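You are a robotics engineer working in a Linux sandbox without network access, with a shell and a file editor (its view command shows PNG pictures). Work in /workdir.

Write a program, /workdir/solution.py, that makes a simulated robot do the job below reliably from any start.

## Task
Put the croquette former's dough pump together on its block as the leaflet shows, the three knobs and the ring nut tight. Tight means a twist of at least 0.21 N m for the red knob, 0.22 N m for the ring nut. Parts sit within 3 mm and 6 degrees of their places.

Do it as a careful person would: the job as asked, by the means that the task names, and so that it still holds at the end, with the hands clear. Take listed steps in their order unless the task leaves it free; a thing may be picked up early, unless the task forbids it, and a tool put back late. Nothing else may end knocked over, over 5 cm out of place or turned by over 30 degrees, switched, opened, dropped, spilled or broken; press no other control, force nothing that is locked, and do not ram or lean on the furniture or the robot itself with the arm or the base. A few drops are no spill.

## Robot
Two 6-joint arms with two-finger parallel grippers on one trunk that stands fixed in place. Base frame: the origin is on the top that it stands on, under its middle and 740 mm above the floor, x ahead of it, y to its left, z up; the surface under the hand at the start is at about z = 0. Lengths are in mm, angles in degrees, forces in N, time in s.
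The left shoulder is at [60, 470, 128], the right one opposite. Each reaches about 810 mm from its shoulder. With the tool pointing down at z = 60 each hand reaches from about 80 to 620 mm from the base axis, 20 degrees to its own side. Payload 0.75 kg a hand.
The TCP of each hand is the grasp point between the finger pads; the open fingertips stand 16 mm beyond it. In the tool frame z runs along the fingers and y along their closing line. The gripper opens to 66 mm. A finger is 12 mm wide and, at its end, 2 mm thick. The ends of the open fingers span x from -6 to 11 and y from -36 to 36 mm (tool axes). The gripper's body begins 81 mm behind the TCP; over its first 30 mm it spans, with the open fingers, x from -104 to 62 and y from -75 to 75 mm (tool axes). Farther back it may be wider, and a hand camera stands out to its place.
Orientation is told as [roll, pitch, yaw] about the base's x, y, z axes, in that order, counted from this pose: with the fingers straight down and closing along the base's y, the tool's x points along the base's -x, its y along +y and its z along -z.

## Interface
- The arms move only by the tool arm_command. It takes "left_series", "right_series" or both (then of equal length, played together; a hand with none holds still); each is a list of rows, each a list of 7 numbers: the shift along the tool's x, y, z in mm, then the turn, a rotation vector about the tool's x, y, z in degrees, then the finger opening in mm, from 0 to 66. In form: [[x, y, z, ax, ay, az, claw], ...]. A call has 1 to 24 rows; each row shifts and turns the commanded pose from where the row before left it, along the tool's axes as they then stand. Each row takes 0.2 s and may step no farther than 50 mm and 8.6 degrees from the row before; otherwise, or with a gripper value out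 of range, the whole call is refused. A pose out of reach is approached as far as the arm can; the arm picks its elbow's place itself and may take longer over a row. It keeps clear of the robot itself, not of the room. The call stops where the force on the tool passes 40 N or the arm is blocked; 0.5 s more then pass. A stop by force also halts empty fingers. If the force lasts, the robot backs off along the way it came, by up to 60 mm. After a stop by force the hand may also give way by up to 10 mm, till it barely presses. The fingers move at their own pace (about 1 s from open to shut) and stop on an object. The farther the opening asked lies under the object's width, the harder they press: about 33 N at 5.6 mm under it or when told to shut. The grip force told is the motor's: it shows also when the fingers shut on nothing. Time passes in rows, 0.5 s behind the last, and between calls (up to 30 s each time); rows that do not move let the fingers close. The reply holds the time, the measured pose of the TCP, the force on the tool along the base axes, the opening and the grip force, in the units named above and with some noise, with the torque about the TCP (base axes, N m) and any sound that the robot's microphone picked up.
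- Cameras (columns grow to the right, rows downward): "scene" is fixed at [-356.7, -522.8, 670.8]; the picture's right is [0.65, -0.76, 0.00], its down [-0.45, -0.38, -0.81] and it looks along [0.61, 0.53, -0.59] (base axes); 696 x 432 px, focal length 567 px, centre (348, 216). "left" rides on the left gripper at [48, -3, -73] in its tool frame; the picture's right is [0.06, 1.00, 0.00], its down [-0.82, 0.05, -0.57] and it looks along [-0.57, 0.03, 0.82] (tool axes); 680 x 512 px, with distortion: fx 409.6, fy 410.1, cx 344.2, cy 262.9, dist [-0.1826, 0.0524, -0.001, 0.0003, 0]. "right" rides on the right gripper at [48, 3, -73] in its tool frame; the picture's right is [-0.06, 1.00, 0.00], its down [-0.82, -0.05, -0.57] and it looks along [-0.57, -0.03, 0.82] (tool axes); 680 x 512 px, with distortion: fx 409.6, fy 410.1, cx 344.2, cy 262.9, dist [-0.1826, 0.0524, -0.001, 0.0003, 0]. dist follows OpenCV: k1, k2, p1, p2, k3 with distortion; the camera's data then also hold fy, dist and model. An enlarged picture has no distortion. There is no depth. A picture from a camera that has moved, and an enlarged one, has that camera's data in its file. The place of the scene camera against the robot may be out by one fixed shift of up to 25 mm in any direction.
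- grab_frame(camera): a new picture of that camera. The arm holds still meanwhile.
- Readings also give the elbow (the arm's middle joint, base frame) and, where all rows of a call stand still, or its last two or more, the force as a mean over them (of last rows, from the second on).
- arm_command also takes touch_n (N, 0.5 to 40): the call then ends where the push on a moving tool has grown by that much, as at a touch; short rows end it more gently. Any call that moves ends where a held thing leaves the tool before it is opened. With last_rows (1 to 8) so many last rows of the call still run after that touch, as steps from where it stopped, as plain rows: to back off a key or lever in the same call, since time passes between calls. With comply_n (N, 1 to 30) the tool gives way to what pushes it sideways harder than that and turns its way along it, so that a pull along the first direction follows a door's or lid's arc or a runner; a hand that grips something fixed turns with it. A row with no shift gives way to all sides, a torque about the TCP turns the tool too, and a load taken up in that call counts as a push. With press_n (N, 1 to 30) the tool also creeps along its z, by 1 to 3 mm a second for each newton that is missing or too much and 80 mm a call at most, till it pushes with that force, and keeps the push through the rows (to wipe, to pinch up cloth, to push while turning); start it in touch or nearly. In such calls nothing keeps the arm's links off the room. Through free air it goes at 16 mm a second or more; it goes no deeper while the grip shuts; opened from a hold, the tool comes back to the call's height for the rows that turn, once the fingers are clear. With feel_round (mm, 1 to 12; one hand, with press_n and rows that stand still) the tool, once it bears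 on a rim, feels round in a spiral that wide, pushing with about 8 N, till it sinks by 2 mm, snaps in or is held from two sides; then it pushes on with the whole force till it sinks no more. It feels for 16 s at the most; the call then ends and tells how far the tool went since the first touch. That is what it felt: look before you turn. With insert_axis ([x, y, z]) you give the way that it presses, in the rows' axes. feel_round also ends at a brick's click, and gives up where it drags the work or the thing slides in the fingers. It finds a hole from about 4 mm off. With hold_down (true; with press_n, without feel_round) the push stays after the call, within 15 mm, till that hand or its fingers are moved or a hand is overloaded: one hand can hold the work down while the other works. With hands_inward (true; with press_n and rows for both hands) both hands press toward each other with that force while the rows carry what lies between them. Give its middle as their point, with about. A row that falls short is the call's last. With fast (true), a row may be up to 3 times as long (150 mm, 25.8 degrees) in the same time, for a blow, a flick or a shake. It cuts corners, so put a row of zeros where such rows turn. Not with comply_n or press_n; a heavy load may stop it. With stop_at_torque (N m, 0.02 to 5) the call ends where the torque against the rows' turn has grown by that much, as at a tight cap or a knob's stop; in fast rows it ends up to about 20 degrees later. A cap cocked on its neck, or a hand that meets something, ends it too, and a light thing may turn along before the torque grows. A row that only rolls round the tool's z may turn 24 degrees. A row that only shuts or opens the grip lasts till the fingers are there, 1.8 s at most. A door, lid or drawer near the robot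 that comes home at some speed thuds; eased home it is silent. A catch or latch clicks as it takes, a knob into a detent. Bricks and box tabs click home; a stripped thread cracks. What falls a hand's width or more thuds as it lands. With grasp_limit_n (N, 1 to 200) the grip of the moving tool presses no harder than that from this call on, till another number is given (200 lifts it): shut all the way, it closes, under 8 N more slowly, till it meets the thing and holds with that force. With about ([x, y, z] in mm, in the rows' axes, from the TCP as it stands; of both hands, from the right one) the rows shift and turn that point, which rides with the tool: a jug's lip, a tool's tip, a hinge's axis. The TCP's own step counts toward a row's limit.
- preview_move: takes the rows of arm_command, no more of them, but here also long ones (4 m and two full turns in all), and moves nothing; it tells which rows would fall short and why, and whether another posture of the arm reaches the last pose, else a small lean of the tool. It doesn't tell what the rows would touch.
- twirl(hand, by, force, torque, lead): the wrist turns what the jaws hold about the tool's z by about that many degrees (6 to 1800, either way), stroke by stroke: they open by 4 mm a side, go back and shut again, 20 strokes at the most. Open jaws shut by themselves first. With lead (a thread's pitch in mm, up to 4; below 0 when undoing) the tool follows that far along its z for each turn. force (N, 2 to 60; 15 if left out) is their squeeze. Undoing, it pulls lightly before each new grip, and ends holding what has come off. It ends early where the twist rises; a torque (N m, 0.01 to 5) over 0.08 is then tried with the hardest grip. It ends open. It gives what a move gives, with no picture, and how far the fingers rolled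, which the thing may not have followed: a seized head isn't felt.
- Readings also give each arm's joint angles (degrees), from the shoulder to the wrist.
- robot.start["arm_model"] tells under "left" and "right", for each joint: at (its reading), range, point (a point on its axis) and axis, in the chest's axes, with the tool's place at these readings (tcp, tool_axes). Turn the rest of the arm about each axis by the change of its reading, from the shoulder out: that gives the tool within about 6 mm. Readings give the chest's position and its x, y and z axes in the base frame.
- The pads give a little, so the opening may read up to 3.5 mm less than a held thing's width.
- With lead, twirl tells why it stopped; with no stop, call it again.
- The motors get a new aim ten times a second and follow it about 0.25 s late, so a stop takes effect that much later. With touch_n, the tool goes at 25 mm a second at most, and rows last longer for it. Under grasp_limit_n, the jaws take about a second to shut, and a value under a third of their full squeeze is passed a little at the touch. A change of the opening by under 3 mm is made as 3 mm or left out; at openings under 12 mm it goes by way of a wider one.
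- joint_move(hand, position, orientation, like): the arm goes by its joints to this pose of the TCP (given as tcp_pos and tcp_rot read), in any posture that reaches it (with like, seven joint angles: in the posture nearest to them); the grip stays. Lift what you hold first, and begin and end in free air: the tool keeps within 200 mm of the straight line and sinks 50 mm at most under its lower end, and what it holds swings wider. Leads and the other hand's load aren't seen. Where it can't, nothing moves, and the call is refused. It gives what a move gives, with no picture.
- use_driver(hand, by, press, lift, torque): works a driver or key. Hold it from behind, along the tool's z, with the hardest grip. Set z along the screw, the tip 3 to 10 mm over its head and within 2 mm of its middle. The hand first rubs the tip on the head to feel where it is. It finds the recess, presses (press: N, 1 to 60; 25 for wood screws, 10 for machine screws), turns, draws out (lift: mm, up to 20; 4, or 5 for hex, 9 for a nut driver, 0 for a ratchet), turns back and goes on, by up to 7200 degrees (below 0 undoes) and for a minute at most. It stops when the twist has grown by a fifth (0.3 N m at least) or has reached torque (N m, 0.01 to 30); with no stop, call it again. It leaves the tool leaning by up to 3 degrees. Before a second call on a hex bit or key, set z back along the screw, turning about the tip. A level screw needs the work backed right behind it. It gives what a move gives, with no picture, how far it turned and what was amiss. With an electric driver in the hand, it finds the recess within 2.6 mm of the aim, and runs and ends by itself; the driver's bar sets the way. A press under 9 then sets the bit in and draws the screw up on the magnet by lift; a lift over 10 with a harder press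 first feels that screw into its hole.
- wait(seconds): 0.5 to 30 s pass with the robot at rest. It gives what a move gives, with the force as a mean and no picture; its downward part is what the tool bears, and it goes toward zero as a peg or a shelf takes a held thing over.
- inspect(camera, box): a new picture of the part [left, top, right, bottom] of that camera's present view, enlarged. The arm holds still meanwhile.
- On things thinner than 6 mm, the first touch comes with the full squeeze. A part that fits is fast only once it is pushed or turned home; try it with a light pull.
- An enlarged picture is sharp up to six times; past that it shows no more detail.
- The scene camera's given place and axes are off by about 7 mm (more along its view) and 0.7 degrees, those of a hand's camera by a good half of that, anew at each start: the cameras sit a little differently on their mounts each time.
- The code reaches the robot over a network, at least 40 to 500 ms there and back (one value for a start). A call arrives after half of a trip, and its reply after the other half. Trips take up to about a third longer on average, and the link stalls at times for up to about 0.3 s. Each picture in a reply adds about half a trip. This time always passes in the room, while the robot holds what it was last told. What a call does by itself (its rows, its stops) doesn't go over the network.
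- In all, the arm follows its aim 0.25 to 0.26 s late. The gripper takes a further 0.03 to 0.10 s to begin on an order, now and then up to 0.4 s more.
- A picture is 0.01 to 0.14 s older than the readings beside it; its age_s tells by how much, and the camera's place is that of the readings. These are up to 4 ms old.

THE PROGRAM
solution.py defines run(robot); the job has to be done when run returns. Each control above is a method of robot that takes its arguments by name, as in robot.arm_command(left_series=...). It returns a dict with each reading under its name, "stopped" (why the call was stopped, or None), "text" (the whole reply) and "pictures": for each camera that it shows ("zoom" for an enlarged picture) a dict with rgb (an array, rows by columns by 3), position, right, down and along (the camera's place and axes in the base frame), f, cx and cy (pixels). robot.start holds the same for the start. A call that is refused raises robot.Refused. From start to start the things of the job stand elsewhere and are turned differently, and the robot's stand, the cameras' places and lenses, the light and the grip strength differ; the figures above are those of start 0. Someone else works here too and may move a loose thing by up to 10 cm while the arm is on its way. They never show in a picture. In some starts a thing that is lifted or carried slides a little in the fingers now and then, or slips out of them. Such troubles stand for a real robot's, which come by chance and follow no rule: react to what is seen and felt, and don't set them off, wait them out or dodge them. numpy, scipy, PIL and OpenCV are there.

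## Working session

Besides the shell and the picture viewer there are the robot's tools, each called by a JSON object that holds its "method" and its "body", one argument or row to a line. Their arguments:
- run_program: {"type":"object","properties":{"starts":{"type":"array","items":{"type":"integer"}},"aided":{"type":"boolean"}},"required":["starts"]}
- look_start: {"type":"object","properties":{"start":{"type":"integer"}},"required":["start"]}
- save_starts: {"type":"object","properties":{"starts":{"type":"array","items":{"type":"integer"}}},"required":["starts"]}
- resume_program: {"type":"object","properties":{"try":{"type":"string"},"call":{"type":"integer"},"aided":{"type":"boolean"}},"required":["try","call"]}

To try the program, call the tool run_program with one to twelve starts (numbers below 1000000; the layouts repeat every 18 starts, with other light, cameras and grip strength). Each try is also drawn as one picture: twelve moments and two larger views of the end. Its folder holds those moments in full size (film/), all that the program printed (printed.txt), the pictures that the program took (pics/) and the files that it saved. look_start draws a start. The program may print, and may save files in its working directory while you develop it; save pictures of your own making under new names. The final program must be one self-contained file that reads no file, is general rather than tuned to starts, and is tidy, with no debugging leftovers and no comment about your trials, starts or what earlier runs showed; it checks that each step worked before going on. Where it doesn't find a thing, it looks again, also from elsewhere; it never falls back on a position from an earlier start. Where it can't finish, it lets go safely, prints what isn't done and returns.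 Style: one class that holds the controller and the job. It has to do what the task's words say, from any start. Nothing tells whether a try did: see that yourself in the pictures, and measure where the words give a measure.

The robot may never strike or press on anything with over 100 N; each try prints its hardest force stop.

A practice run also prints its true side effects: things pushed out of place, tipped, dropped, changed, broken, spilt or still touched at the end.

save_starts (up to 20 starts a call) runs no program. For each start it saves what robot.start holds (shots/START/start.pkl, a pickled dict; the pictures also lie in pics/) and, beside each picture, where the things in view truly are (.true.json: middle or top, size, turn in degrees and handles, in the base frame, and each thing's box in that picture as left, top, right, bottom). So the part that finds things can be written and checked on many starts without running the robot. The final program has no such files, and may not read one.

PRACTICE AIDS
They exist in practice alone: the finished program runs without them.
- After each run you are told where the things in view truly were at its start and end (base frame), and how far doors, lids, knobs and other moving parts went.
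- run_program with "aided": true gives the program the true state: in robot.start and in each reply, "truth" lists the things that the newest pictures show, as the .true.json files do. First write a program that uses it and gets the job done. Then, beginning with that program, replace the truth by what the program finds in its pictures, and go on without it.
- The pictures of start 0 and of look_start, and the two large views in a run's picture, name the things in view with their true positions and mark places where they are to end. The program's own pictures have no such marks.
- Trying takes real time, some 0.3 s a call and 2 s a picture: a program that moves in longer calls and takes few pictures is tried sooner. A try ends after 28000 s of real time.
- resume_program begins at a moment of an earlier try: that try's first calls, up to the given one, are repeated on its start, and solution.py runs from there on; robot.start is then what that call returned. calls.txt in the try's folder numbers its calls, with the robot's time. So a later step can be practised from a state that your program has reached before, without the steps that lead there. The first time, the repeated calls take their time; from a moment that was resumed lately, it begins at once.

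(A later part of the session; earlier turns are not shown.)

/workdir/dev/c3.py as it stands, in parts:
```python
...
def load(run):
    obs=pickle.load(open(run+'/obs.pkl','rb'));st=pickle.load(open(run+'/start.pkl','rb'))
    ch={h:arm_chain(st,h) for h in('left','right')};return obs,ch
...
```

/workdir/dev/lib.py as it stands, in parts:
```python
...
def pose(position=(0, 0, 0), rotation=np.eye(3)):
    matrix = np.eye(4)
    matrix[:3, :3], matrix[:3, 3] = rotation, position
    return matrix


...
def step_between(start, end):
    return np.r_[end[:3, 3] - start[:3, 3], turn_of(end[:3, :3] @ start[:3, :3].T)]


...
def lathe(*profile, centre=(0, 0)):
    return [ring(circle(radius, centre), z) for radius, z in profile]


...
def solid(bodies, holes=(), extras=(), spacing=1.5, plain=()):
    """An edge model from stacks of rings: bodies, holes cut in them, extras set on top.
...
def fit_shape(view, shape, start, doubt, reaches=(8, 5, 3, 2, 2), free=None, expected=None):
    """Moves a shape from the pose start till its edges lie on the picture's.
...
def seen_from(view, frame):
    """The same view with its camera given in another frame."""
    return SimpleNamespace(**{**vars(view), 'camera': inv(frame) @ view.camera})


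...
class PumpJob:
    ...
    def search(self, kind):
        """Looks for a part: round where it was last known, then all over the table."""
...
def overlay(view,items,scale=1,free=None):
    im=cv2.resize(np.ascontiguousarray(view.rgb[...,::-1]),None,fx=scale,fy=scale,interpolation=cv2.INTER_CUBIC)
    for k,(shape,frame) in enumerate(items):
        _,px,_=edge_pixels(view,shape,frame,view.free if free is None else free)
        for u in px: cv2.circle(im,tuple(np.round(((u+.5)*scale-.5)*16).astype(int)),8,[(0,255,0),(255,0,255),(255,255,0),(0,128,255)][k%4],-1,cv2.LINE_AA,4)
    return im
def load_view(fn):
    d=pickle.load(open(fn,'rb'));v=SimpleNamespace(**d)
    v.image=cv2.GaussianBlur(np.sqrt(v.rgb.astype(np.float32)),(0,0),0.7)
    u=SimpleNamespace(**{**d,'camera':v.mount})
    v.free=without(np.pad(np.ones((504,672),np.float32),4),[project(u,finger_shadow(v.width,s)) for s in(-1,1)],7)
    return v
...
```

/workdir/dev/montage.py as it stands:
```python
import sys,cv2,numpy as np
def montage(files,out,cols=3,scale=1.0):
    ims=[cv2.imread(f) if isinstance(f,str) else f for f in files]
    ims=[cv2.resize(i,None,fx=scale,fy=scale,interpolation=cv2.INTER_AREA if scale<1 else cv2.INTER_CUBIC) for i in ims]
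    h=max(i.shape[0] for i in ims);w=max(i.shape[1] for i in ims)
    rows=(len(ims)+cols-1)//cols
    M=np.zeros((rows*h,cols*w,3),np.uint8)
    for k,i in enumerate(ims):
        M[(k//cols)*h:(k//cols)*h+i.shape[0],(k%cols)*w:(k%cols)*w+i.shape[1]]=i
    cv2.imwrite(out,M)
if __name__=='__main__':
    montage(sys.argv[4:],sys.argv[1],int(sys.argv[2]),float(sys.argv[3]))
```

```bash
cd /workdir && cat > dev/mv4.py <<'E'
import glob,re,sys,numpy as np
np.set_printoptions(precision=2,suppress=True,linewidth=200)
rows=[];low=[]
for f in sorted(glob.glob('runs/%s_*/out.txt'%sys.argv[1])):
    prev=None;k=0
    for l in open(f):
        m=re.match(r'\[(\d+) (\d+)s\] move (\w+) \[(.*?)\] err \[(.*?)\]',l)
        if m:
            p=np.array(m[4].split(),float);e=np.array(m[5].split(),float)
            if prev is not None and prev[0]==m[3]:
                d=np.linalg.norm(p-e[:3]-prev[1]);k=k+1 if d<6 else 0
                sh=np.array([60,470 if m[3]=='left' else -470]);r=np.linalg.norm(p[:2]-sh)
                rows.append((d,k,r,np.linalg.norm(e[:2]),abs(e[2]),np.linalg.norm(e[3:])))
            prev=(m[3],p)
        m=re.search(r'to go (\S+) of (\S+) \[(.*?)\]',l)
        if m: low.append((float(m[1]),float(m[2]),np.linalg.norm(np.array(m[3].split(),float))))
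R=np.array(rows)
for lo,hi in((0,450),(450,540),(540,700)):
  for name,s in(('long',R[:,0]>60),('mid',(R[:,0]<=60)&(R[:,0]>=6)),('k1',R[:,1]==1),('k2',R[:,1]==2),('k3+',R[:,1]>=3)):
    s=s&(R[:,2]>=lo)&(R[:,2]<hi)
    if s.sum(): print(lo,hi,name,s.sum(),'xy',np.percentile(R[s,3],[50,90,100]),'z',np.percentile(R[s,4],[50,90,100]),'rot',np.percentile(R[s,5],[50,90,100]))
L=np.array(low);print(len(L),np.percentile(L[:,2],[50,90,100]))
E
python3 dev/mv4.py 016; grep -B12 -A3 CAUGHT runs/016_start4/out.txt | cut -c1-220
```

```text
0 450 long 118 xy [ 1.38  3.07 13.17] z [0.85 2.34 4.36] rot [0.32 0.89 2.54]
0 450 mid 91 xy [ 1.15 13.26 14.11] z [0.87 2.6  7.77] rot [0.29 2.47 2.72]
0 450 k1 37 xy [0.93 1.85 2.28] z [0.57 1.21 1.93] rot [0.28 0.44 0.74]
0 450 k2 30 xy [1.03 1.9  2.46] z [0.56 1.2  1.51] rot [0.25 0.42 0.69]
0 450 k3+ 27 xy [0.77 2.15 2.44] z [0.34 1.28 1.42] rot [0.23 0.47 0.54]
450 540 long 58 xy [1.53 2.79 5.43] z [0.98 3.52 9.85] rot [0.33 0.69 1.65]
450 540 mid 65 xy [1.3  2.59 5.75] z [ 1.11  8.57 10.78] rot [0.28 1.43 2.62]
450 540 k1 45 xy [0.95 1.73 3.19] z [0.78 2.   3.06] rot [0.23 0.49 0.57]
450 540 k2 36 xy [0.93 1.8  3.04] z [0.53 1.82 3.37] rot [0.23 0.41 0.57]
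450 540 k3+ 75 xy [0.83 1.77 2.48] z [0.68 1.65 2.46] rot [0.23 0.41 0.64]
540 700 long 25 xy [1.47 3.36 5.99] z [ 1.76  5.71 10.08] rot [0.37 0.71 1.95]
540 700 mid 90 xy [1.45 6.43 8.72] z [ 3.47 13.87 19.86] rot [0.64 2.17 2.6 ]
540 700 k1 45 xy [1.03 1.98 2.84] z [1.68 3.4  5.76] rot [0.27 0.6  1.09]
540 700 k2 41 xy [0.96 1.99 3.09] z [1.38 3.64 8.6 ] rot [0.28 0.6  1.09]
540 700 k3+ 95 xy [ 1.    2.39 23.99] z [ 1.36  5.55 10.27] rot [0.28 0.77 2.06]
141 [0.77 1.39 2.72]
[376 714s] load wide seal 0.62 140 [ 0.1   0.05 -0.1  -0.14  0.31  0.18]
[376 714s]   truth seal in block [ 36.81 -76.11 112.  ] [107.0, 117.0] yaw -156.0 tilt 9 est-true [ 1.76  2.92 -7.06] est tilt 0.3
[376 714s] block here 0.94 181 [ 0.05  0.54  0.36  0.14  0.1  -0.08]
[376 714s] miss [ 0.5   1.49  3.34  0.07  0.11 -0.09]
[377 716s] move right [356.57 -73.76 120.65] err [ 0.54  0.44 -0.26  0.22 -0.31  0.25] F [0.8, 0.7, 0.9] w 22.8
[378 718s] move right [356.18 -73.97 120.74] err [ 0.14  0.24 -0.17  0.31 -0.01 -0.11] F [-0.7, 1.5, 0.4] w 22.8
[379 720s] push right [356.07 -75.07 112.89] err [ 0.03 -0.87  0.22 -0.22  0.12 -0.07] F [0.5, 0.6, 0.7] w 22.8
[379 720s] to go 25.0 of 24.8 [-0.02 -0.95]
[380 722s] push right [355.78 -74.35 105.02] err [-0.26 -0.14  1.61  0.17 -0.03  0.02] F [0.4, -0.5, 3.6] w 24.3
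[380 722s] to go 17.1 of 15.5 [-0.24 -0.08]
[381 724s] push right [356.19 -73.94 100.15] err [ 0.15  0.26  5.99  0.41 -0.2   0.02] F [1.2, 2.0, 10.6] w 23.9
[381 724s] to go 12.2 of 6.2 [0.24 0.43]
[381 724s] CAUGHT
[382 726s] move right [356.37 -74.27 127.06] err [ 0.34 -0.06  1.14  0.28 -0.23 -0.07] F [3.5, 3.6, 1.2] w 23.9
[383 726s] picture 55 right grain 0.052
[383 726s] load seal 0.36 84 [ 0.9  -0.07 -0.53 -0.09  0.06 -0.8 ]
--
[402 761s] move right [352.73 -74.91 130.86] err [-1.95 -0.15 -2.4  -0.38  0.21  0.01] F [-1.0, -1.7, -1.1] w 22.4
[403 761s] picture 58 right grain 0.056
[403 761s] load nozzle 0.82 189 [ 0.78  0.73  0.85  0.11  0.78 -0.6 ]
[403 761s]   truth nozzle in block [ 34.81 -75.1  120.  ] [101.0, 138.0] yaw -52.0 tilt 1 est-true [ 0.81  0.42 -0.47] est tilt 1.2
[403 761s] block here 0.93 157 [ 0.18  0.5   0.23  0.04  0.03 -0.06]
[403 761s] miss [-2.71 -0.42  2.37 -1.07  0.61 -0.02]
[404 762s] move right [356.59 -74.06 128.52] err [ 0.88  0.36  1.2   0.25 -0.15  0.21] F [1.6, 1.5, 0.8] w 22.4
[405 764s] move right [356.49 -74.16 128.31] err [ 0.78  0.26  0.99  0.17 -0.08 -0.09] F [1.9, 1.4, 1.8] w 22.4
[406 765s] move right [355.48 -75.25 128.18] err [-0.23 -0.83  0.86 -0.13  0.01 -0.19] F [-1.6, -1.5, -0.2] w 22.4
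[407 766s] move right [356.19 -74.66 128.  ] err [ 0.48 -0.23  0.68  0.03 -0.11 -0.09] F [1.5, 1.1, 0.9] w 22.4
[408 768s] push right [357.2  -73.35 127.44] err [ 1.49  1.07  8.12  0.96 -0.87 -0.08] F [0.8, 1.1, 13.0] w 22.4
[408 768s] to go 41.1 of 33.0 [1.93 1.57]
[408 768s] CAUGHT
[409 769s] move right [355.08 -76.35 130.36] err [-0.64 -1.93 -1.97 -0.38  0.18 -0.09] F [-0.6, -1.0, -0.9] w 22.4
[410 769s] picture 59 right grain 0.057
[410 769s] load nozzle 0.83 192 [ 0.03 -0.02  0.03  0.02  0.09 -0.76]
```

```bash
cd /workdir && awk '/chosen seal/{p=1} p{print} /chosen ring nut/{exit}' runs/016_start4/out.txt | cut -c1-170 | grep -v "picture"
```

```text
[362 690s] chosen seal right cost 6.6 60 0 60.0 [ 489.61 -113.08    0.  ] [353.35 -77.    65.  ]
[363 694s] move right [ 491.35 -111.36   58.82] err [ 0.49 -0.44  2.32  0.13  0.07  0.2 ] F [-0.2, -0.8, -0.4] w 41.4
[364 694s] examine seal 0.80 225 [-0.87  0.65 -0.11  0.03 -0.01 -2.86]
[364 694s]   truth seal in block [ 173.73 -110.44    3.  ] [0.0, 5.0] yaw -155.0 tilt 0 est-true [-0.26  0.29 -0.61] est tilt 0.0
[365 696s] move right [ 490.04 -110.73   19.87] err [ 0.05 -0.46  0.48 -0.08  0.1   0.12] F [-0.7, -1.1, -0.2] w 41.4
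[366 697s] move right [ 490.34 -109.53   15.9 ] err [ 0.35  0.74 -0.49  0.17 -0.06 -0.08] F [0.6, 0.2, 3.3] w 41.4
[367 698s] move right [ 488.94 -110.71   16.26] err [-1.05 -0.45 -0.13 -0.1   0.25 -0.08] F [-2.2, -2.2, -0.8] w 41.4
[368 700s] move right [ 490.75 -109.23   17.41] err [ 0.75  1.04  1.02  0.25 -0.12  0.02] F [1.9, 1.2, 0.1] w 41.4
[369 701s] move right [ 490.44 -110.42   16.11] err [ 0.45 -0.15 -0.28  0.06 -0.23  0.02] F [3.4, 1.9, 1.8] w 41.4
[370 702s] push right [ 490.44 -110.32   16.21] err [ 0.45 -0.05  2.82  0.06 -0.23  0.02] F [-4.9, -4.7, 5.1] w 41.4
[371 705s] fingers 0 22.8
[372 707s] move right [ 490.44 -110.01   37.82] err [ 0.91  0.19 -0.47  0.02 -0.14 -0.  ] F [1.0, 2.8, 0.1] w 22.8
[373 711s] move right [353.84 -74.91 118.79] err [-0.82 -0.26 -2.52 -0.38  0.13  0.12] F [-0.9, 0.2, -0.9] w 22.8
[374 711s] load seal 0.52 113 [-0.16  0.8   2.51  0.05 -1.2   0.3 ]
[374 711s] load wide seal 0.62 140 [-3.09  0.9   6.91  0.26 -9.78  0.89]
[374 711s]   truth seal in block [ 35.81 -76.11 104.  ] [102.0, 107.0] yaw -155.0 tilt 1 est-true [ 1.9   4.22 -6.16] est tilt 9.4
[374 711s] block here 0.91 183 [-0.05  0.48  0.29  0.08  0.06 -0.04]
[374 711s] miss [-0.03  3.09 -3.77  7.88 -5.    0.11]
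[375 714s] move right [356.06 -73.47 125.71] err [ 0.11  0.61  1.62  0.29 -0.22 -0.07] F [0.9, 1.7, -0.1] w 22.8
[376 714s] load seal 0.62 139 [ 0.12  0.04 -0.14 -0.14  0.36  0.34]
[376 714s] load wide seal 0.62 140 [ 0.1   0.05 -0.1  -0.14  0.31  0.18]
[376 714s]   truth seal in block [ 36.81 -76.11 112.  ] [107.0, 117.0] yaw -156.0 tilt 9 est-true [ 1.76  2.92 -7.06] est tilt 0.3
[376 714s] block here 0.94 181 [ 0.05  0.54  0.36  0.14  0.1  -0.08]
[376 714s] miss [ 0.5   1.49  3.34  0.07  0.11 -0.09]
[377 716s] move right [356.57 -73.76 120.65] err [ 0.54  0.44 -0.26  0.22 -0.31  0.25] F [0.8, 0.7, 0.9] w 22.8
[378 718s] move right [356.18 -73.97 120.74] err [ 0.14  0.24 -0.17  0.31 -0.01 -0.11] F [-0.7, 1.5, 0.4] w 22.8
[379 720s] push right [356.07 -75.07 112.89] err [ 0.03 -0.87  0.22 -0.22  0.12 -0.07] F [0.5, 0.6, 0.7] w 22.8
[379 720s] to go 25.0 of 24.8 [-0.02 -0.95]
[380 722s] push right [355.78 -74.35 105.02] err [-0.26 -0.14  1.61  0.17 -0.03  0.02] F [0.4, -0.5, 3.6] w 24.3
[380 722s] to go 17.1 of 15.5 [-0.24 -0.08]
[381 724s] push right [356.19 -73.94 100.15] err [ 0.15  0.26  5.99  0.41 -0.2   0.02] F [1.2, 2.0, 10.6] w 23.9
[381 724s] to go 12.2 of 6.2 [0.24 0.43]
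[381 724s] CAUGHT
[382 726s] move right [356.37 -74.27 127.06] err [ 0.34 -0.06  1.14  0.28 -0.23 -0.07] F [3.5, 3.6, 1.2] w 23.9
[383 726s] load seal 0.36 84 [ 0.9  -0.07 -0.53 -0.09  0.06 -0.8 ]
[383 726s] load wide seal 0.40 94 [ 2.7  -0.13 -1.28  0.05 -0.01 -0.04]
[383 726s]   truth seal in block [ 36.81 -77.11 118.  ] [102.0, 133.0] yaw -179.0 tilt 53 est-true [  1.84   2.56 -11.19] est tilt 0.6
[383 726s] block here 0.94 184 [ 0.15  0.49  0.3   0.14  0.09 -0.07]
[383 726s] miss [ 0.48  0.18  5.25  0.39  0.15 -0.05]
[384 729s] move right [356.97 -74.07 120.04] err [ 0.59 -0.59 -0.17  0.2  -0.02 -0.05] F [2.3, 3.4, -0.4] w 23.9
[385 730s] move right [355.65 -75.17 121.58] err [-0.73 -1.69  1.37 -0.29  0.32 -0.05] F [-2.7, -4.0, -1.7] w 23.9
[386 731s] move right [356.57 -73.97 121.22] err [ 0.18 -0.49  1.01  0.04  0.09 -0.05] F [-1.8, -3.0, -0.5] w 23.9
[387 732s] move right [356.05 -74.18 117.75] err [-0.33 -0.7  -2.46 -0.51  0.36 -0.13] F [-2.0, -1.9, -1.8] w 23.9
[388 734s] push right [356.77 -73.36 110.61] err [ 0.39  0.12 -1.35 -0.02  0.01  0.07] F [4.0, 5.5, 0.2] w 23.9
[388 734s] to go 23.4 of 24.8 [0.39 0.11]
[389 736s] push right [356.17 -74.55 100.69] err [-0.22 -1.07 -2.02 -0.23  0.05 -0.31] F [-1.0, -3.2, 0.5] w 23.9
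[389 736s] to go 13.5 of 15.5 [-0.25 -1.15]
[390 738s] push right [356.88 -72.94  97.55] err [ 0.5   0.54  4.09  0.31 -0.22  0.18] F [-0.6, 0.6, 9.0] w 23.9
[390 738s] to go 10.3 of 6.2 [0.59 0.65]
[391 740s] push right [356.98 -73.13  85.74] err [ 0.6   0.35  1.53  0.2  -0.37 -0.08] F [0.2, -0.2, 3.9] w 21.3
[391 740s] to go -1.5 of -3.0 [0.74 0.43]
[392 741s] fingers 35 35.3
[393 743s] move right [357.38 -72.56 117.47] err [ 0.59  0.67 -0.27  0.08 -0.06  0.19] F [-0.8, -0.2, -0.5] w 35.3
[394 743s]   truth seal in block [ 36.81 -77.11  91.  ] [76.0, 106.0] yaw -170.0 tilt 54 est-true [  1.19   2.11 -36.5 ] est tilt 0.0
[394 743s] colour share seal 0.54803216
[394 743s] STATE 394 seal
[395 743s] preview_move {} every row is in reach
[395 743s] chosen nozzle right cost 3.3 15 0 60.0 [ 375.56 -395.93    0.  ] [353.35 -77.    57.  ]
[396 748s] move right [ 378.29 -395.01   68.84] err [ 0.31  0.27  0.84  0.05 -0.37 -0.03] F [-0.8, 0.2, -0.1] w 40.3
[397 748s] examine nozzle 0.82 324 [ 0.09  0.2  -0.05 -0.04 -0.19 -0.05]
[397 748s]   truth nozzle in block [  61.04 -394.17   18.  ] [0.0, 36.0] yaw -97.0 tilt 0 est-true [-0.12  0.5  -0.05] est tilt 0.2
[398 751s] move right [ 378.39 -394.88   31.42] err [ 0.32  0.2   0.48 -0.01  0.03  0.08] F [1.0, 0.5, -0.2] w 40.3
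[399 752s] move right [ 378.09 -395.08   28.22] err [ 0.01  0.    0.27  0.01 -0.07  0.08] F [0.1, 0.2, -0.3] w 40.3
[400 754s] fingers 0 22.4
[401 756s] move right [ 380.19 -394.62   50.36] err [ 1.4   0.26  0.12  0.13 -0.18 -0.01] F [1.0, 0.7, -0.3] w 22.4
[402 761s] move right [352.73 -74.91 130.86] err [-1.95 -0.15 -2.4  -0.38  0.21  0.01] F [-1.0, -1.7, -1.1] w 22.4
[403 761s] load nozzle 0.82 189 [ 0.78  0.73  0.85  0.11  0.78 -0.6 ]
[403 761s]   truth nozzle in block [ 34.81 -75.1  120.  ] [101.0, 138.0] yaw -52.0 tilt 1 est-true [ 0.81  0.42 -0.47] est tilt 1.2
[403 761s] block here 0.93 157 [ 0.18  0.5   0.23  0.04  0.03 -0.06]
[403 761s] miss [-2.71 -0.42  2.37 -1.07  0.61 -0.02]
[404 762s] move right [356.59 -74.06 128.52] err [ 0.88  0.36  1.2   0.25 -0.15  0.21] F [1.6, 1.5, 0.8] w 22.4
[405 764s] move right [356.49 -74.16 128.31] err [ 0.78  0.26  0.99  0.17 -0.08 -0.09] F [1.9, 1.4, 1.8] w 22.4
[406 765s] move right [355.48 -75.25 128.18] err [-0.23 -0.83  0.86 -0.13  0.01 -0.19] F [-1.6, -1.5, -0.2] w 22.4
[407 766s] move right [356.19 -74.66 128.  ] err [ 0.48 -0.23  0.68  0.03 -0.11 -0.09] F [1.5, 1.1, 0.9] w 22.4
[408 768s] push right [357.2  -73.35 127.44] err [ 1.49  1.07  8.12  0.96 -0.87 -0.08] F [0.8, 1.1, 13.0] w 22.4
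[408 768s] to go 41.1 of 33.0 [1.93 1.57]
[408 768s] CAUGHT
[409 769s] move right [355.08 -76.35 130.36] err [-0.64 -1.93 -1.97 -0.38  0.18 -0.09] F [-0.6, -1.0, -0.9] w 22.4
[410 769s] load nozzle 0.83 192 [ 0.03 -0.02  0.03  0.02  0.09 -0.76]
[410 769s]   truth nozzle in block [ 36.81 -76.11 119.  ] [101.0, 137.0] yaw -52.0 tilt 0 est-true [ 0.93  0.56 -0.1 ] est tilt 0.5
[410 769s] block here 0.94 162 [ 0.19  0.55  0.02  0.06 -0.03 -0.08]
[410 769s] miss [-0.4  -1.11  1.93 -0.43  0.34 -0.13]
[411 771s] move right [356.19 -73.95 128.74] err [ 0.6   0.48  1.58  0.17 -0.2  -0.09] F [1.7, 1.8, 0.1] w 22.4
[412 772s] move right [355.59 -74.15 128.03] err [-0.    0.28  0.87  0.14 -0.07  0.21] F [-1.2, -0.9, -0.5] w 22.4
[413 774s] push right [357.1  -72.65 123.58] err [ 1.51  1.77  4.42  0.58 -0.49 -0.08] F [1.0, 1.2, 8.9] w 22.4
[413 774s] to go 37.4 of 33.0 [1.75 2.08]
[414 776s] push right [353.99 -75.33 105.9 ] err [-1.6  -0.9  -4.26 -0.48  0.62 -0.09] F [-1.2, -2.0, -0.8] w 22.4
[414 776s] to go 19.8 of 24.0 [-1.92 -1.14]
[415 778s] push right [354.69 -74.32 101.37] err [-0.9   0.1   0.22  0.04  0.14 -0.08] F [1.7, 1.0, 1.6] w 22.4
[415 778s] to go 15.2 of 15.0 [-0.97  0.13]
[416 780s] push right [355.29 -74.72  90.25] err [-0.3  -0.3  -1.91 -0.15  0.03 -0.07] F [0.2, 0.5, 1.1] w 22.4
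[416 780s] to go 4.1 of 6.0 [-0.32 -0.37]
[417 782s] push right [355.49 -74.32  86.58] err [-0.1   0.11  3.42  0.09 -0.14 -0.07] F [-0.1, -0.2, 12.8] w 22.4
[417 782s] to go 0.4 of -3.0 [-0.03  0.16]
[418 783s] fingers 34 33.4
[419 785s] move right [355.59 -74.14 122.26] err [-0.1  -0.31 -0.24  0.08 -0.06 -0.01] F [0.0, 0.8, -0.3] w 33.4
[420 785s] in pump nozzle 0.82 321 [0.65 0.95 0.69 0.32 0.01 1.43]
[420 785s]   truth nozzle in block [ 37.82 -74.11  75.  ] [57.0, 93.0] yaw -51.0 tilt 0 est-true [ 0.83 -0.04  0.69] est tilt 0.3
[420 785s] STATE 420 nozzle
[421 785s] preview_move {} every row is in reach
[421 785s] chosen ring nut right cost 0.9 30 0 60.0 [ 272.3  -313.45    0.  ] [353.35 -77.    62.4 ]
```

```bash
cd /workdir && for s in 0 1 2 4 5; do echo start $s; grep -A2 "\] load [a-z ]* 0" runs/016_start$s/out.txt | grep -E "load|truth" | sed -E 's/in block .*yaw/yaw/' | cut -c1-130 | awk '{printf "%s%s", $0, ($0 ~ /truth/ ? "\n" : " ")}' | sed -E 's/\[[0-9]+ [0-9]+s\] +(truth [a-z ]+ yaw \S+)?//2g; s/  +/ /g' | head -16; done
```

```text
start 0
[49 112s] load shaft 0.64 47 [-0.42 -0.27 1.09 0.3 0.09 -0.17] load wide shaft 0.73 68 [ 2.42 0.38 6.35 -0.86 9.15 2.62] tilt 0 est-true [ 1.01 1.74 -5.87] est tilt 9.4
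[51 115s] load shaft 0.67 60 [-1.35 -0.4 0.75 -0.04 -1.21 0.27] load wide shaft 0.85 62 [-3.11 -0.64 -4.29 0.69 -8.88 -0.19] tilt 9 est-true [ 0.71 0.95 -0.69] est tilt 9.0
[53 119s] load shaft 0.85 61 [ 0.01 -0.08 -0.18 0.35 0.08 -0.32] tilt 1 est-true [ 0.38 0.26 -1.67] est tilt 0.3
[71 148s] load shaft 0.82 58 [-0.65 0.1 0.54 -0.46 0.02 -0.18] tilt 1 est-true [-0. 0.74 -0.46] est tilt 0.8
[91 183s] load gear 0.72 328 [-0.03 -0.1 -0.16 0.1 -0.32 -0.31] tilt 1 est-true [-0.23 -0.07 0.56] est tilt 0.1
[112 221s] load gear 0.74 375 [ 1.36 0.14 0.3 -0.11 0.22 0.02] tilt 1 est-true [ 0.04 -0.65 0.91] est tilt 0.7
[136 267s] load cover 0.86 162 [-0.67 0.6 0.07 -0.27 -3.63 -1.97] tilt 4 est-true [-0.55 -0.3 -0.22] est tilt 3.3
[138 269s] load cover 0.88 169 [-0.01 -0.02 -0.08 0.01 -0.22 0.01] tilt 1 est-true [-1.08 -0.24 0.67] est tilt 0.4
[157 303s] load knob 0.80 134 [ 0.54 0.39 -1.65 0.1 -0.48 0.48] tilt 0 est-true [-0.13 -0.65 0.62] est tilt 0.7
[241 466s] load knob 0.75 126 [ 0.4 0.41 -0.01 -0.21 -0.38 0.11] tilt 0 est-true [-0.42 -0.8 -0.69] est tilt 0.5
[303 596s] load knob 0.86 129 [-0.43 0.36 1.61 0.05 0.37 -0.45] tilt 1 est-true [-0.23 -0.89 -1.29] est tilt 0.4
start 1
[48 118s] load shaft 0.76 63 [-0.37 0.45 0.52 -0.04 0.07 -0.19] tilt 0 est-true [ 1.01 0.7 -1.06] est tilt 0.3
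[65 147s] load shaft 0.74 73 [ 0.02 0.19 0.3 0.22 0.22 -0.76] tilt 1 est-true [ 1.25 0.16 -0.5 ] est tilt 0.7
[87 184s] load gear 0.70 326 [ 1.12 0.41 0.14 0.18 -0.29 -0.06] tilt 1 est-true [ 0.13 -0.48 0.5 ] est tilt 0.7
[107 222s] load gear 0.25 117 [ 0.37 -0.07 1.13 0.38 1.99 0.15] load wide gear 0.46 251 [ 2.61 0.42 5.1 0.23 0.64 -0.59] tilt 0 est-true [ 0.98 -0.85 0.62] est tilt 0.7
[137 278s] load cover 0.78 237 [ 0.84 0.2 -0.68 0.48 2.42 1.26] tilt 3 est-true [ 0.18 -0.23 1.56] est tilt 2.3
[157 311s] load knob 0.75 130 [-0.69 0.17 -0.72 -0.03 -0.55 -0.75] tilt 0 est-true [ 0.68 -1.14 -0.63] est tilt 0.6
[211 430s] load knob 0.81 130 [ 0.39 0.21 -2.14 0.02 -0.79 -0.38] tilt 0 est-true [ 0.84 -1.65 0.61] est tilt 1.0
start 2
[49 122s] load shaft 0.77 60 [ 0.5 0.66 0.83 -0.09 0.72 0.4 ] tilt 0 est-true [ 1.46 0.58 -1.55] est tilt 0.8
[56 136s] load shaft 0.89 71 [ 0.26 0.11 -0.3 -0.23 -0.01 -0.35] tilt 1 est-true [ 1. 1.36 -0.94] est tilt 0.4
[76 172s] load shaft 0.77 65 [0.33 0.57 1.34 0.15 0.62 0.48] tilt 1 est-true [ 1.9 0.66 -1.46] est tilt 0.9
[97 209s] load shaft 0.76 63 [ 0.75 0.44 0.75 0.2 0.56 -0. ] tilt 0 est-true [ 1.35 0.33 -0.44] est tilt 0.6
[103 220s] load shaft 0.86 75 [ 0.17 0.16 -0.33 -0.01 -0.15 -0.04] tilt 0 est-true [0.24 0.27 0.48] est tilt 0.3
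[124 257s] load shaft 0.81 70 [ 2.5 0.58 0.24 -0.08 3.26 -0.11] tilt 1 est-true [1.17 0.75 0.41] est tilt 3.2
[127 262s] load shaft 0.82 70 [-0.18 0.03 0.54 -0.09 0.22 0.36] tilt 3 est-true [0.63 0.95 0.86] est tilt 0.3
[158 320s] load gear 0.72 340 [-0.28 0.73 -0.76 -0. -0.15 0.03] tilt 1 est-true [-0.28 -0.05 0.9 ] est tilt 0.4
[188 378s] load gear 0.75 349 [ 1.2 0.65 -0.24 0.08 -0.2 0.06] tilt 1 est-true [ 0.7 -0.27 1.41] est tilt 0.4
[210 428s] load cover 0.95 260 [-0.9 0.82 -0.51 -0.34 0.11 0.08] tilt 0 est-true [ 0.02 -0.57 1.35] est tilt 0.7
[234 474s] load knob 0.81 123 [-1.22 0.78 -0.73 -0.04 -1.09 0.81] tilt 0 est-true [ 0.28 -0.57 0.31] est tilt 0.7
[307 632s] load knob 0.79 117 [ 1.26 0.31 1.04 0.73 0.37 -4.46] tilt 0 est-true [ 0.72 0.55 -0.83] est tilt 0.9
[365 769s] load knob 0.73 127 [-0.45 0.93 -0.56 -0.21 -0.27 0.82] tilt 0 est-true [ 0.42 -0.07 0.28] est tilt 0.3
[431 915s] load filling tube 0.79 112 [ 0.68 0.75 -0.94 -0.23 -0.38 -0.43] tilt 0 est-true [-0.08 -0.28 1.12] est tilt 0.5
[455 961s] load seal 0.63 141 [-0.6 0.65 0.9 -0.02 -2.69 1.39] load wide seal 0.73 169 [-2.4 0.36 3.53 0.14 -9.55 0.9 ] tilt 1 est-true [ 2.16 0.47 -4.26] est tilt 9.1
[457 965s] load seal 0.59 134 [ 1. 0.19 -1.44 -0.16 2.42 -1.01] load wide seal 0.61 138 [ 0.89 0.18 -1.26 -0.16 2.6 -1.03] tilt 10 est-true [ 0.85 0.35 -1.88] est tilt 2.6
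start 4
[50 110s] load shaft 0.84 66 [-0.03 0.69 0.21 0.09 0.19 -0.38] tilt 0 est-true [ 0.9 1.09 -0.19] est tilt 0.3
[71 142s] load shaft 0.78 66 [-0.11 0.61 0.6 0.58 0.38 -0.45] tilt 1 est-true [ 0.63 1.2 -0.7 ] est tilt 0.7
[92 177s] load gear 0.73 321 [-0.65 0.75 0.13 0. -0.19 0.56] tilt 0 est-true [ 0.16 -0.06 1.3 ] est tilt 0.4
[113 212s] load gear 0.73 332 [ 0.69 0.78 0.13 0.08 -0.25 -0.35] tilt 1 est-true [ 0.42 -0.01 1.22] est tilt 0.2
[134 250s] load cover 0.87 156 [ 0.34 0.57 -0.19 -0.1 0.23 0.19] tilt 1 est-true [ 0.41 -0.89 0.22] est tilt 0.6
[153 283s] load knob 0.87 129 [-0.55 0.53 -0.32 -0.23 -0.74 -0.11] tilt 1 est-true [ 0.24 -1.03 -0.51] est tilt 0.3
[207 398s] load knob 0.78 115 [-0.35 0.55 0.11 0.09 -0.67 0.45] tilt 1 est-true [ 0.91 -0.9 -0.51] est tilt 0.7
[264 519s] load knob 0.82 121 [-0.8 0.75 0.82 -0.03 -1. 0.47] tilt 0 est-true [ 1.03 1.58 -0.54] est tilt 1.4
[266 521s] load knob 0.82 122 [-0.34 0.12 0.36 -0.35 -0.24 0.33] tilt 1 est-true [ 0.88 2.57 -0.61] est tilt 0.8
[280 544s] load knob 0.77 137 [ 1.35 0.89 0.16 0.05 -0.16 -0.99] tilt 1 est-true [ 0.52 1.33 -0.05] est tilt 0.1
[351 676s] load filling tube 0.87 166 [ 1.52 0.73 0.63 0.37 -0.31 -0.95] tilt 0 est-true [0.02 0.39 1.04] est tilt 0.5
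[374 711s] load seal 0.52 113 [-0.16 0.8 2.51 0.05 -1.2 0.3 ] load wide seal 0.62 140 [-3.09 0.9 6.91 0.26 -9.78 0.89] tilt 1 est-true [ 1.9 4.22 -6.16] est tilt 9.4
[376 714s] load seal 0.62 139 [ 0.12 0.04 -0.14 -0.14 0.36 0.34] load wide seal 0.62 140 [ 0.1 0.05 -0.1 -0.14 0.31 0.18] tilt 9 est-true [ 1.76 2.92 -7.06] est tilt 0.3
[383 726s] load seal 0.36 84 [ 0.9 -0.07 -0.53 -0.09 0.06 -0.8 ] load wide seal 0.40 94 [ 2.7 -0.13 -1.28 0.05 -0.01 -0.04] tilt 53 est-true [ 1.84 2.56 -11.19] est tilt 0.6
[403 761s] load nozzle 0.82 189 [ 0.78 0.73 0.85 0.11 0.78 -0.6 ] tilt 1 est-true [ 0.81 0.42 -0.47] est tilt 1.2
[410 769s] load nozzle 0.83 192 [ 0.03 -0.02 0.03 0.02 0.09 -0.76] tilt 0 est-true [ 0.93 0.56 -0.1 ] est tilt 0.5
start 5
[50 111s] load shaft 0.71 60 [ 1.05 -0.09 1.42 0.26 0.65 -0.21] tilt 1 est-true [ 0.09 1.51 -0.94] est tilt 0.9
[71 145s] load shaft 0.68 41 [-1.55 -0.1 0.95 -0.07 -0.25 -0.24] load wide shaft 0.79 49 [-2.23 -0.1 2.8 0.16 0.5 -0.23] tilt 0 est-true [ 0.67 1.81 -2.17] est tilt 0.6
[93 182s] load gear 0.76 343 [-0.21 -0.52 -0.5 0.11 -0.39 -0.16] tilt 1 est-true [-1.03 0.03 0.85] est tilt 0.2
[118 224s] load gear 0.66 304 [-0.46 0.12 0.96 -0.11 -0.05 0.1 ] load wide gear 0.67 307 [-0.47 0.13 0.66 -0.11 -0.33 0.1 ] tilt 1 est-true [-0.45 -0.05 0.29] est tilt 0.1
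[138 263s] load cover 0.95 207 [-0.56 -0.43 0.1 0.15 -0.04 0.06] tilt 1 est-true [-1. 0.34 0.87] est tilt 0.8
[157 292s] load knob 0.85 120 [-0.12 -0.31 0.95 -0.26 -0.75 0.42] tilt 1 est-true [-0.41 -0.38 -1.36] est tilt 0.7
```

```bash
cd /workdir && grep -n "picture 5[345]" runs/016_start4/out.txt; cat dev/showv.py; python3 - <<'E'
import cv2,numpy as np,pickle
ims=[]
for n in (53,54,55):
    v=pickle.load(open('/workdir/runs/016_start4/v%03d.pkl'%n,'rb'))
    a=cv2.resize(np.ascontiguousarray(v['rgb'][...,::-1]),None,fx=1.5,fy=1.5,interpolation=cv2.INTER_CUBIC)
    o=cv2.imread('/workdir/runs/016_start4/o%03d.jpg'%n)
    ims.append(np.vstack([cv2.resize(x[200:500,360:680],None,fx=1.4,fy=1.4) for x in(a,o)]))
cv2.imwrite('/workdir/view/a.png',np.hstack(ims))
E
```

```text
566:[374 711s] picture 53 right grain 0.057
573:[376 714s] picture 54 right grain 0.051
589:[383 726s] picture 55 right grain 0.052
import sys,pickle
from montage import montage
# showv.py cols scale run n1 n2 ... [run n1 ...]
ims=[];run=None
for a in sys.argv[3:]:
    if not a.isdigit(): run=a;continue
    ims.append(pickle.load(open('%s/v%03d.pkl'%(run,int(a)),'rb'))['rgb'][...,::-1].copy())
montage(ims,'/workdir/view/a.png',int(sys.argv[1]),float(sys.argv[2]))
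```

View /workdir/view/a.png

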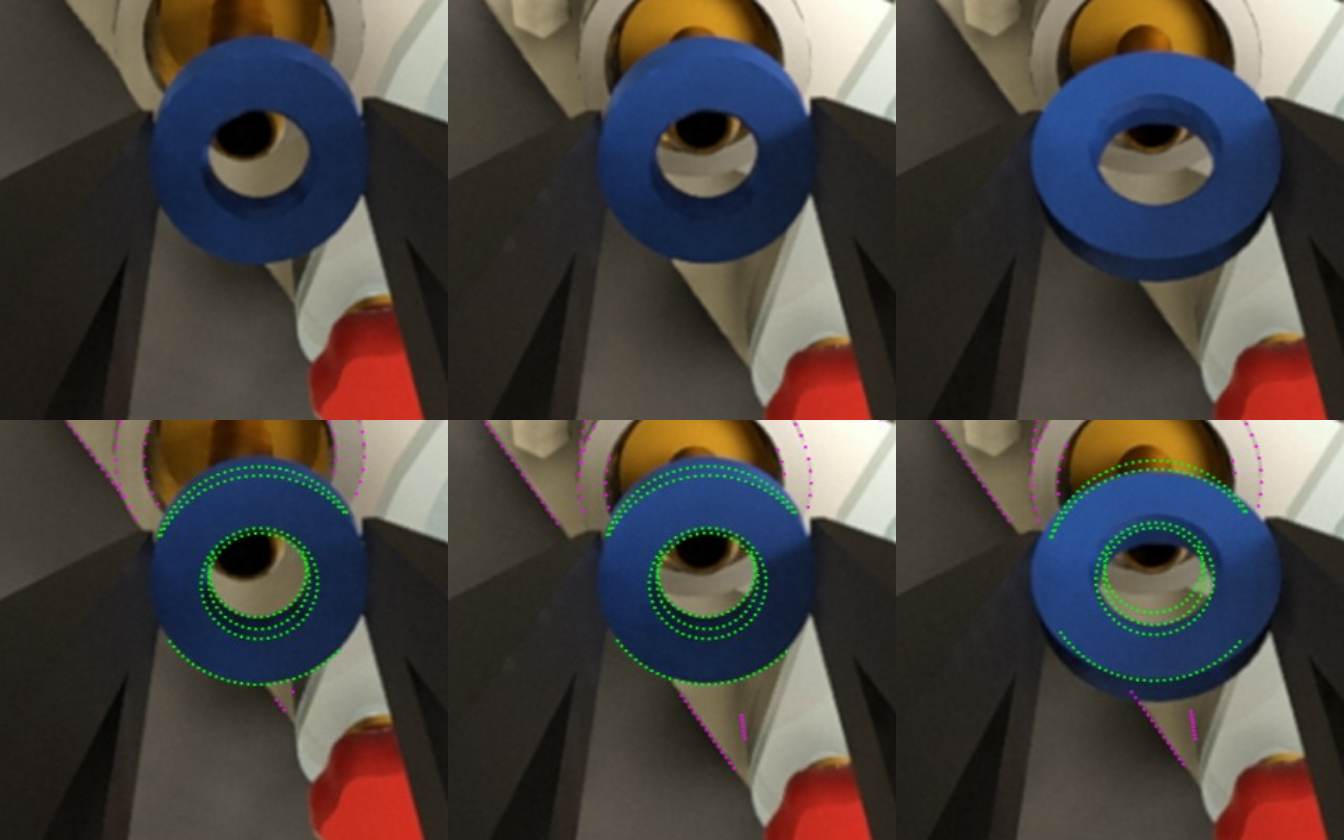

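```bash
cd /workdir && cat dev/dbg.py && grep -l "load seal" runs/*/out.txt; grep -B1 -A3 "load seal" runs/016_start2/out.txt | cut -c1-200; grep -A1 "fingers 0" runs/016_start2/out.txt | grep -B1 -A0 xx; grep -n "colour share" runs/01*/out.txt
```

```text
import pickle,sys,glob,os
np.set_printoptions(precision=2,suppress=True,linewidth=170)
DIST=np.array([-0.1826,0.0524,-0.001,0.0003,0])
def read_pose(r,h): return pose(r[h+'_tcp_pos'],Rotation.from_euler('xyz',r[h+'_tcp_rot'],degrees=True).as_matrix()@FINGERS_DOWN)
def pic_pose(p): return pose(p['position'],Rotation.from_matrix(np.c_[p['right'],p['down'],p['along']]).as_matrix())
def simple_view(p,camera):
    image=cv2.GaussianBlur(np.sqrt(p['rgb'].astype(np.float32)),(0,0),0.7)
    dark=cv2.dilate(cv2.morphologyEx((image.mean(2)<5.8).astype(np.uint8),cv2.MORPH_OPEN,np.ones((21,21))),np.ones((15,15)))
    free=(1-dark).astype(np.float32);free[:4]=free[-4:]=0;free[:,:4]=free[:,-4:]=0
    g=np.linalg.norm(image[:,2:]-image[:,:-2],axis=2)
    return SimpleNamespace(rgb=p['rgb'],image=image,free=free,camera=camera,grain=max(.03,np.median(g)*.7),focal=np.array([p['f'],p.get('fy',p['f'])]),centre=np.array([p['cx'],p['cy']])-.5,distortion=DIST if 'dist' in p else np.zeros(5))
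def overlay(view,items,scale=1,free=None):
    im=cv2.resize(np.ascontiguousarray(view.rgb[...,::-1]),None,fx=scale,fy=scale,interpolation=cv2.INTER_CUBIC)
    for k,(shape,frame) in enumerate(items):
        _,px,_=edge_pixels(view,shape,frame,view.free if free is None else free)
        for u in px: cv2.circle(im,tuple(np.round(((u+.5)*scale-.5)*16).astype(int)),8,[(0,255,0),(255,0,255),(255,255,0),(0,128,255)][k%4],-1,cv2.LINE_AA,4)
    return im
def load_view(fn):
    d=pickle.load(open(fn,'rb'));v=SimpleNamespace(**d)
    v.image=cv2.GaussianBlur(np.sqrt(v.rgb.astype(np.float32)),(0,0),0.7)
    u=SimpleNamespace(**{**d,'camera':v.mount})
    v.free=without(np.pad(np.ones((504,672),np.float32),4),[project(u,finger_shadow(v.width,s)) for s in(-1,1)],7)
    return v
def load_run(run):
    c=pickle.load(open(run+'/calib.pkl','rb'));V=[load_view(f) for f in sorted(glob.glob(run+'/v*.pkl'))]
    for v in V: v.arm=c['arms'][v.hand];v.camera=PumpJob.camera_at(v.arm,v.angles)
    return c,V
runs/014_start4/out.txt
runs/014_start5/out.txt
runs/016_start2/out.txt
runs/016_start4/out.txt
[455 961s] picture 61 right grain 0.051
[455 961s] load seal 0.63 141 [-0.6   0.65  0.9  -0.02 -2.69  1.39]
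[455 961s] load wide seal 0.73 169 [-2.4   0.36  3.53  0.14 -9.55  0.9 ]
[455 961s]   truth seal in block [ 36.76 -75.02 101.  ] [98.0, 103.0] yaw -150.0 tilt 1 est-true [ 2.16  0.47 -4.26] est tilt 9.1
[455 961s] block here 0.92 130 [ 0.09  0.44  0.15  0.02 -0.02 -0.02]
--
[457 965s] picture 62 right grain 0.050
[457 965s] load seal 0.59 134 [ 1.    0.19 -1.44 -0.16  2.42 -1.01]
[457 965s] load wide seal 0.61 138 [ 0.89  0.18 -1.26 -0.16  2.6  -1.03]
[457 965s]   truth seal in block [ 36.76 -76.02 106.  ] [101.0, 112.0] yaw -150.0 tilt 10 est-true [ 0.85  0.35 -1.88] est tilt 2.6
[457 965s] block here 0.81 87 [ 0.17  0.58  0.15 -0.02 -0.05  0.  ]
runs/016_start2/out.txt:713:[467 983s] colour share seal 0.5569088
runs/016_start4/out.txt:611:[394 743s] colour share seal 0.54803216
```

```bash
cd /workdir && cat > dev/seal1.py <<'E'
from lib import *
from montage import montage
def oval(sx,sy):
    s=np.array([sx,sy,1]);f=lambda st:[r*s for r in st]
    return solid([f(lathe((12.65,0),(12.65,5)))],[f(lathe((5.85,0),(5.85,4),(6.7,5)))],spacing=0.8)
ims=[]
for fn in ['016_start4/v053','016_start2/v061']+[l for l in sys.argv[1:]]:
    v=load_view('/workdir/runs/%s.pkl'%fn);c=seen_from(v,v.tool);g=v.held
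    print(fn,v.width,g[:3,3])
    g=pose(g[:3,3],np.diag([-1.,1,-1]))
    best=None
    for sx in(1,1.02,1.04,1.06):
        out=[]
        for sy in(.88,.91,.94,.97,1):
            sh=oval(sx,sy);f=fit_shape(c,sh,g,(1.5,.6,.2,.3,.3,.1),(9,6,4,3,2,2));out.append('%.2f %s'%(f.support,step_between(g,f.frame)[:3].round(1)))
            if best is None or f.support>best[0]: best=(f.support,sh,f.frame)
        print(sx,' | '.join(out))
    ims.append(overlay(c,[best[1:]],3)[450:1050,720:1360])
cv2.imwrite('/workdir/view/a.png',np.hstack(ims))
E
cd dev && python3 seal1.py
```

```text
016_start4/v053 22.8 [ 2.73  0.   16.31]
1 0.60 [ 1.5  0.7 -0.3] | 0.68 [1.3 0.8 0. ] | 0.66 [1.2 0.8 0.2] | 0.52 [1.2 0.8 0.3] | 0.45 [1.2 0.4 0.2]
1.02 0.57 [1.3 0.7 0. ] | 0.64 [1.1 0.8 0.3] | 0.55 [1.  0.8 0.4] | 0.39 [0.9 0.8 0.2] | 0.37 [ 0.9  0.5 -0. ]
1.04 0.45 [1.1 0.6 0.2] | 0.43 [0.9 0.8 0.1] | 0.52 [ 0.7  0.8 -0. ] | 0.43 [0.7 0.8 0.1] | 0.40 [ 0.7  0.5 -0. ]
1.06 0.44 [0.8 0.6 0. ] | 0.53 [ 0.7  0.8 -0.1] | 0.55 [0.5 0.8 0.1] | 0.44 [0.5 0.7 0.1] | 0.43 [0.4 0.5 0. ]
016_start2/v061 22.3 [ 4.59  0.   17.23]
1 0.35 [ 0.5  0.2 -0.1] | 0.46 [ 0.5  0.6 -0.3] | 0.54 [ 0.4  0.7 -0.2] | 0.51 [ 0.3  0.7 -0.1] | 0.42 [ 0.3  0.7 -0. ]
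1.02 0.39 [ 0.4  0.3 -0.2] | 0.48 [ 0.3  0.6 -0.3] | 0.59 [ 0.3  0.7 -0.1] | 0.50 [0.1 0.7 0.1] | 0.42 [0.1 0.8 0.1]
1.04 0.49 [ 0.4  0.3 -0.3] | 0.55 [ 0.3  0.6 -0.2] | 0.58 [0.2 0.6 0. ] | 0.55 [0.1 0.6 0.3] | 0.41 [0.2 0.8 0.2]
1.06 0.53 [ 0.5  0.4 -0.2] | 0.60 [ 0.5  0.6 -0.2] | 0.63 [0.4 0.6 0. ] | 0.56 [0.4 0.7 0.2] | 0.45 [0.4 0.7 0.2]
```

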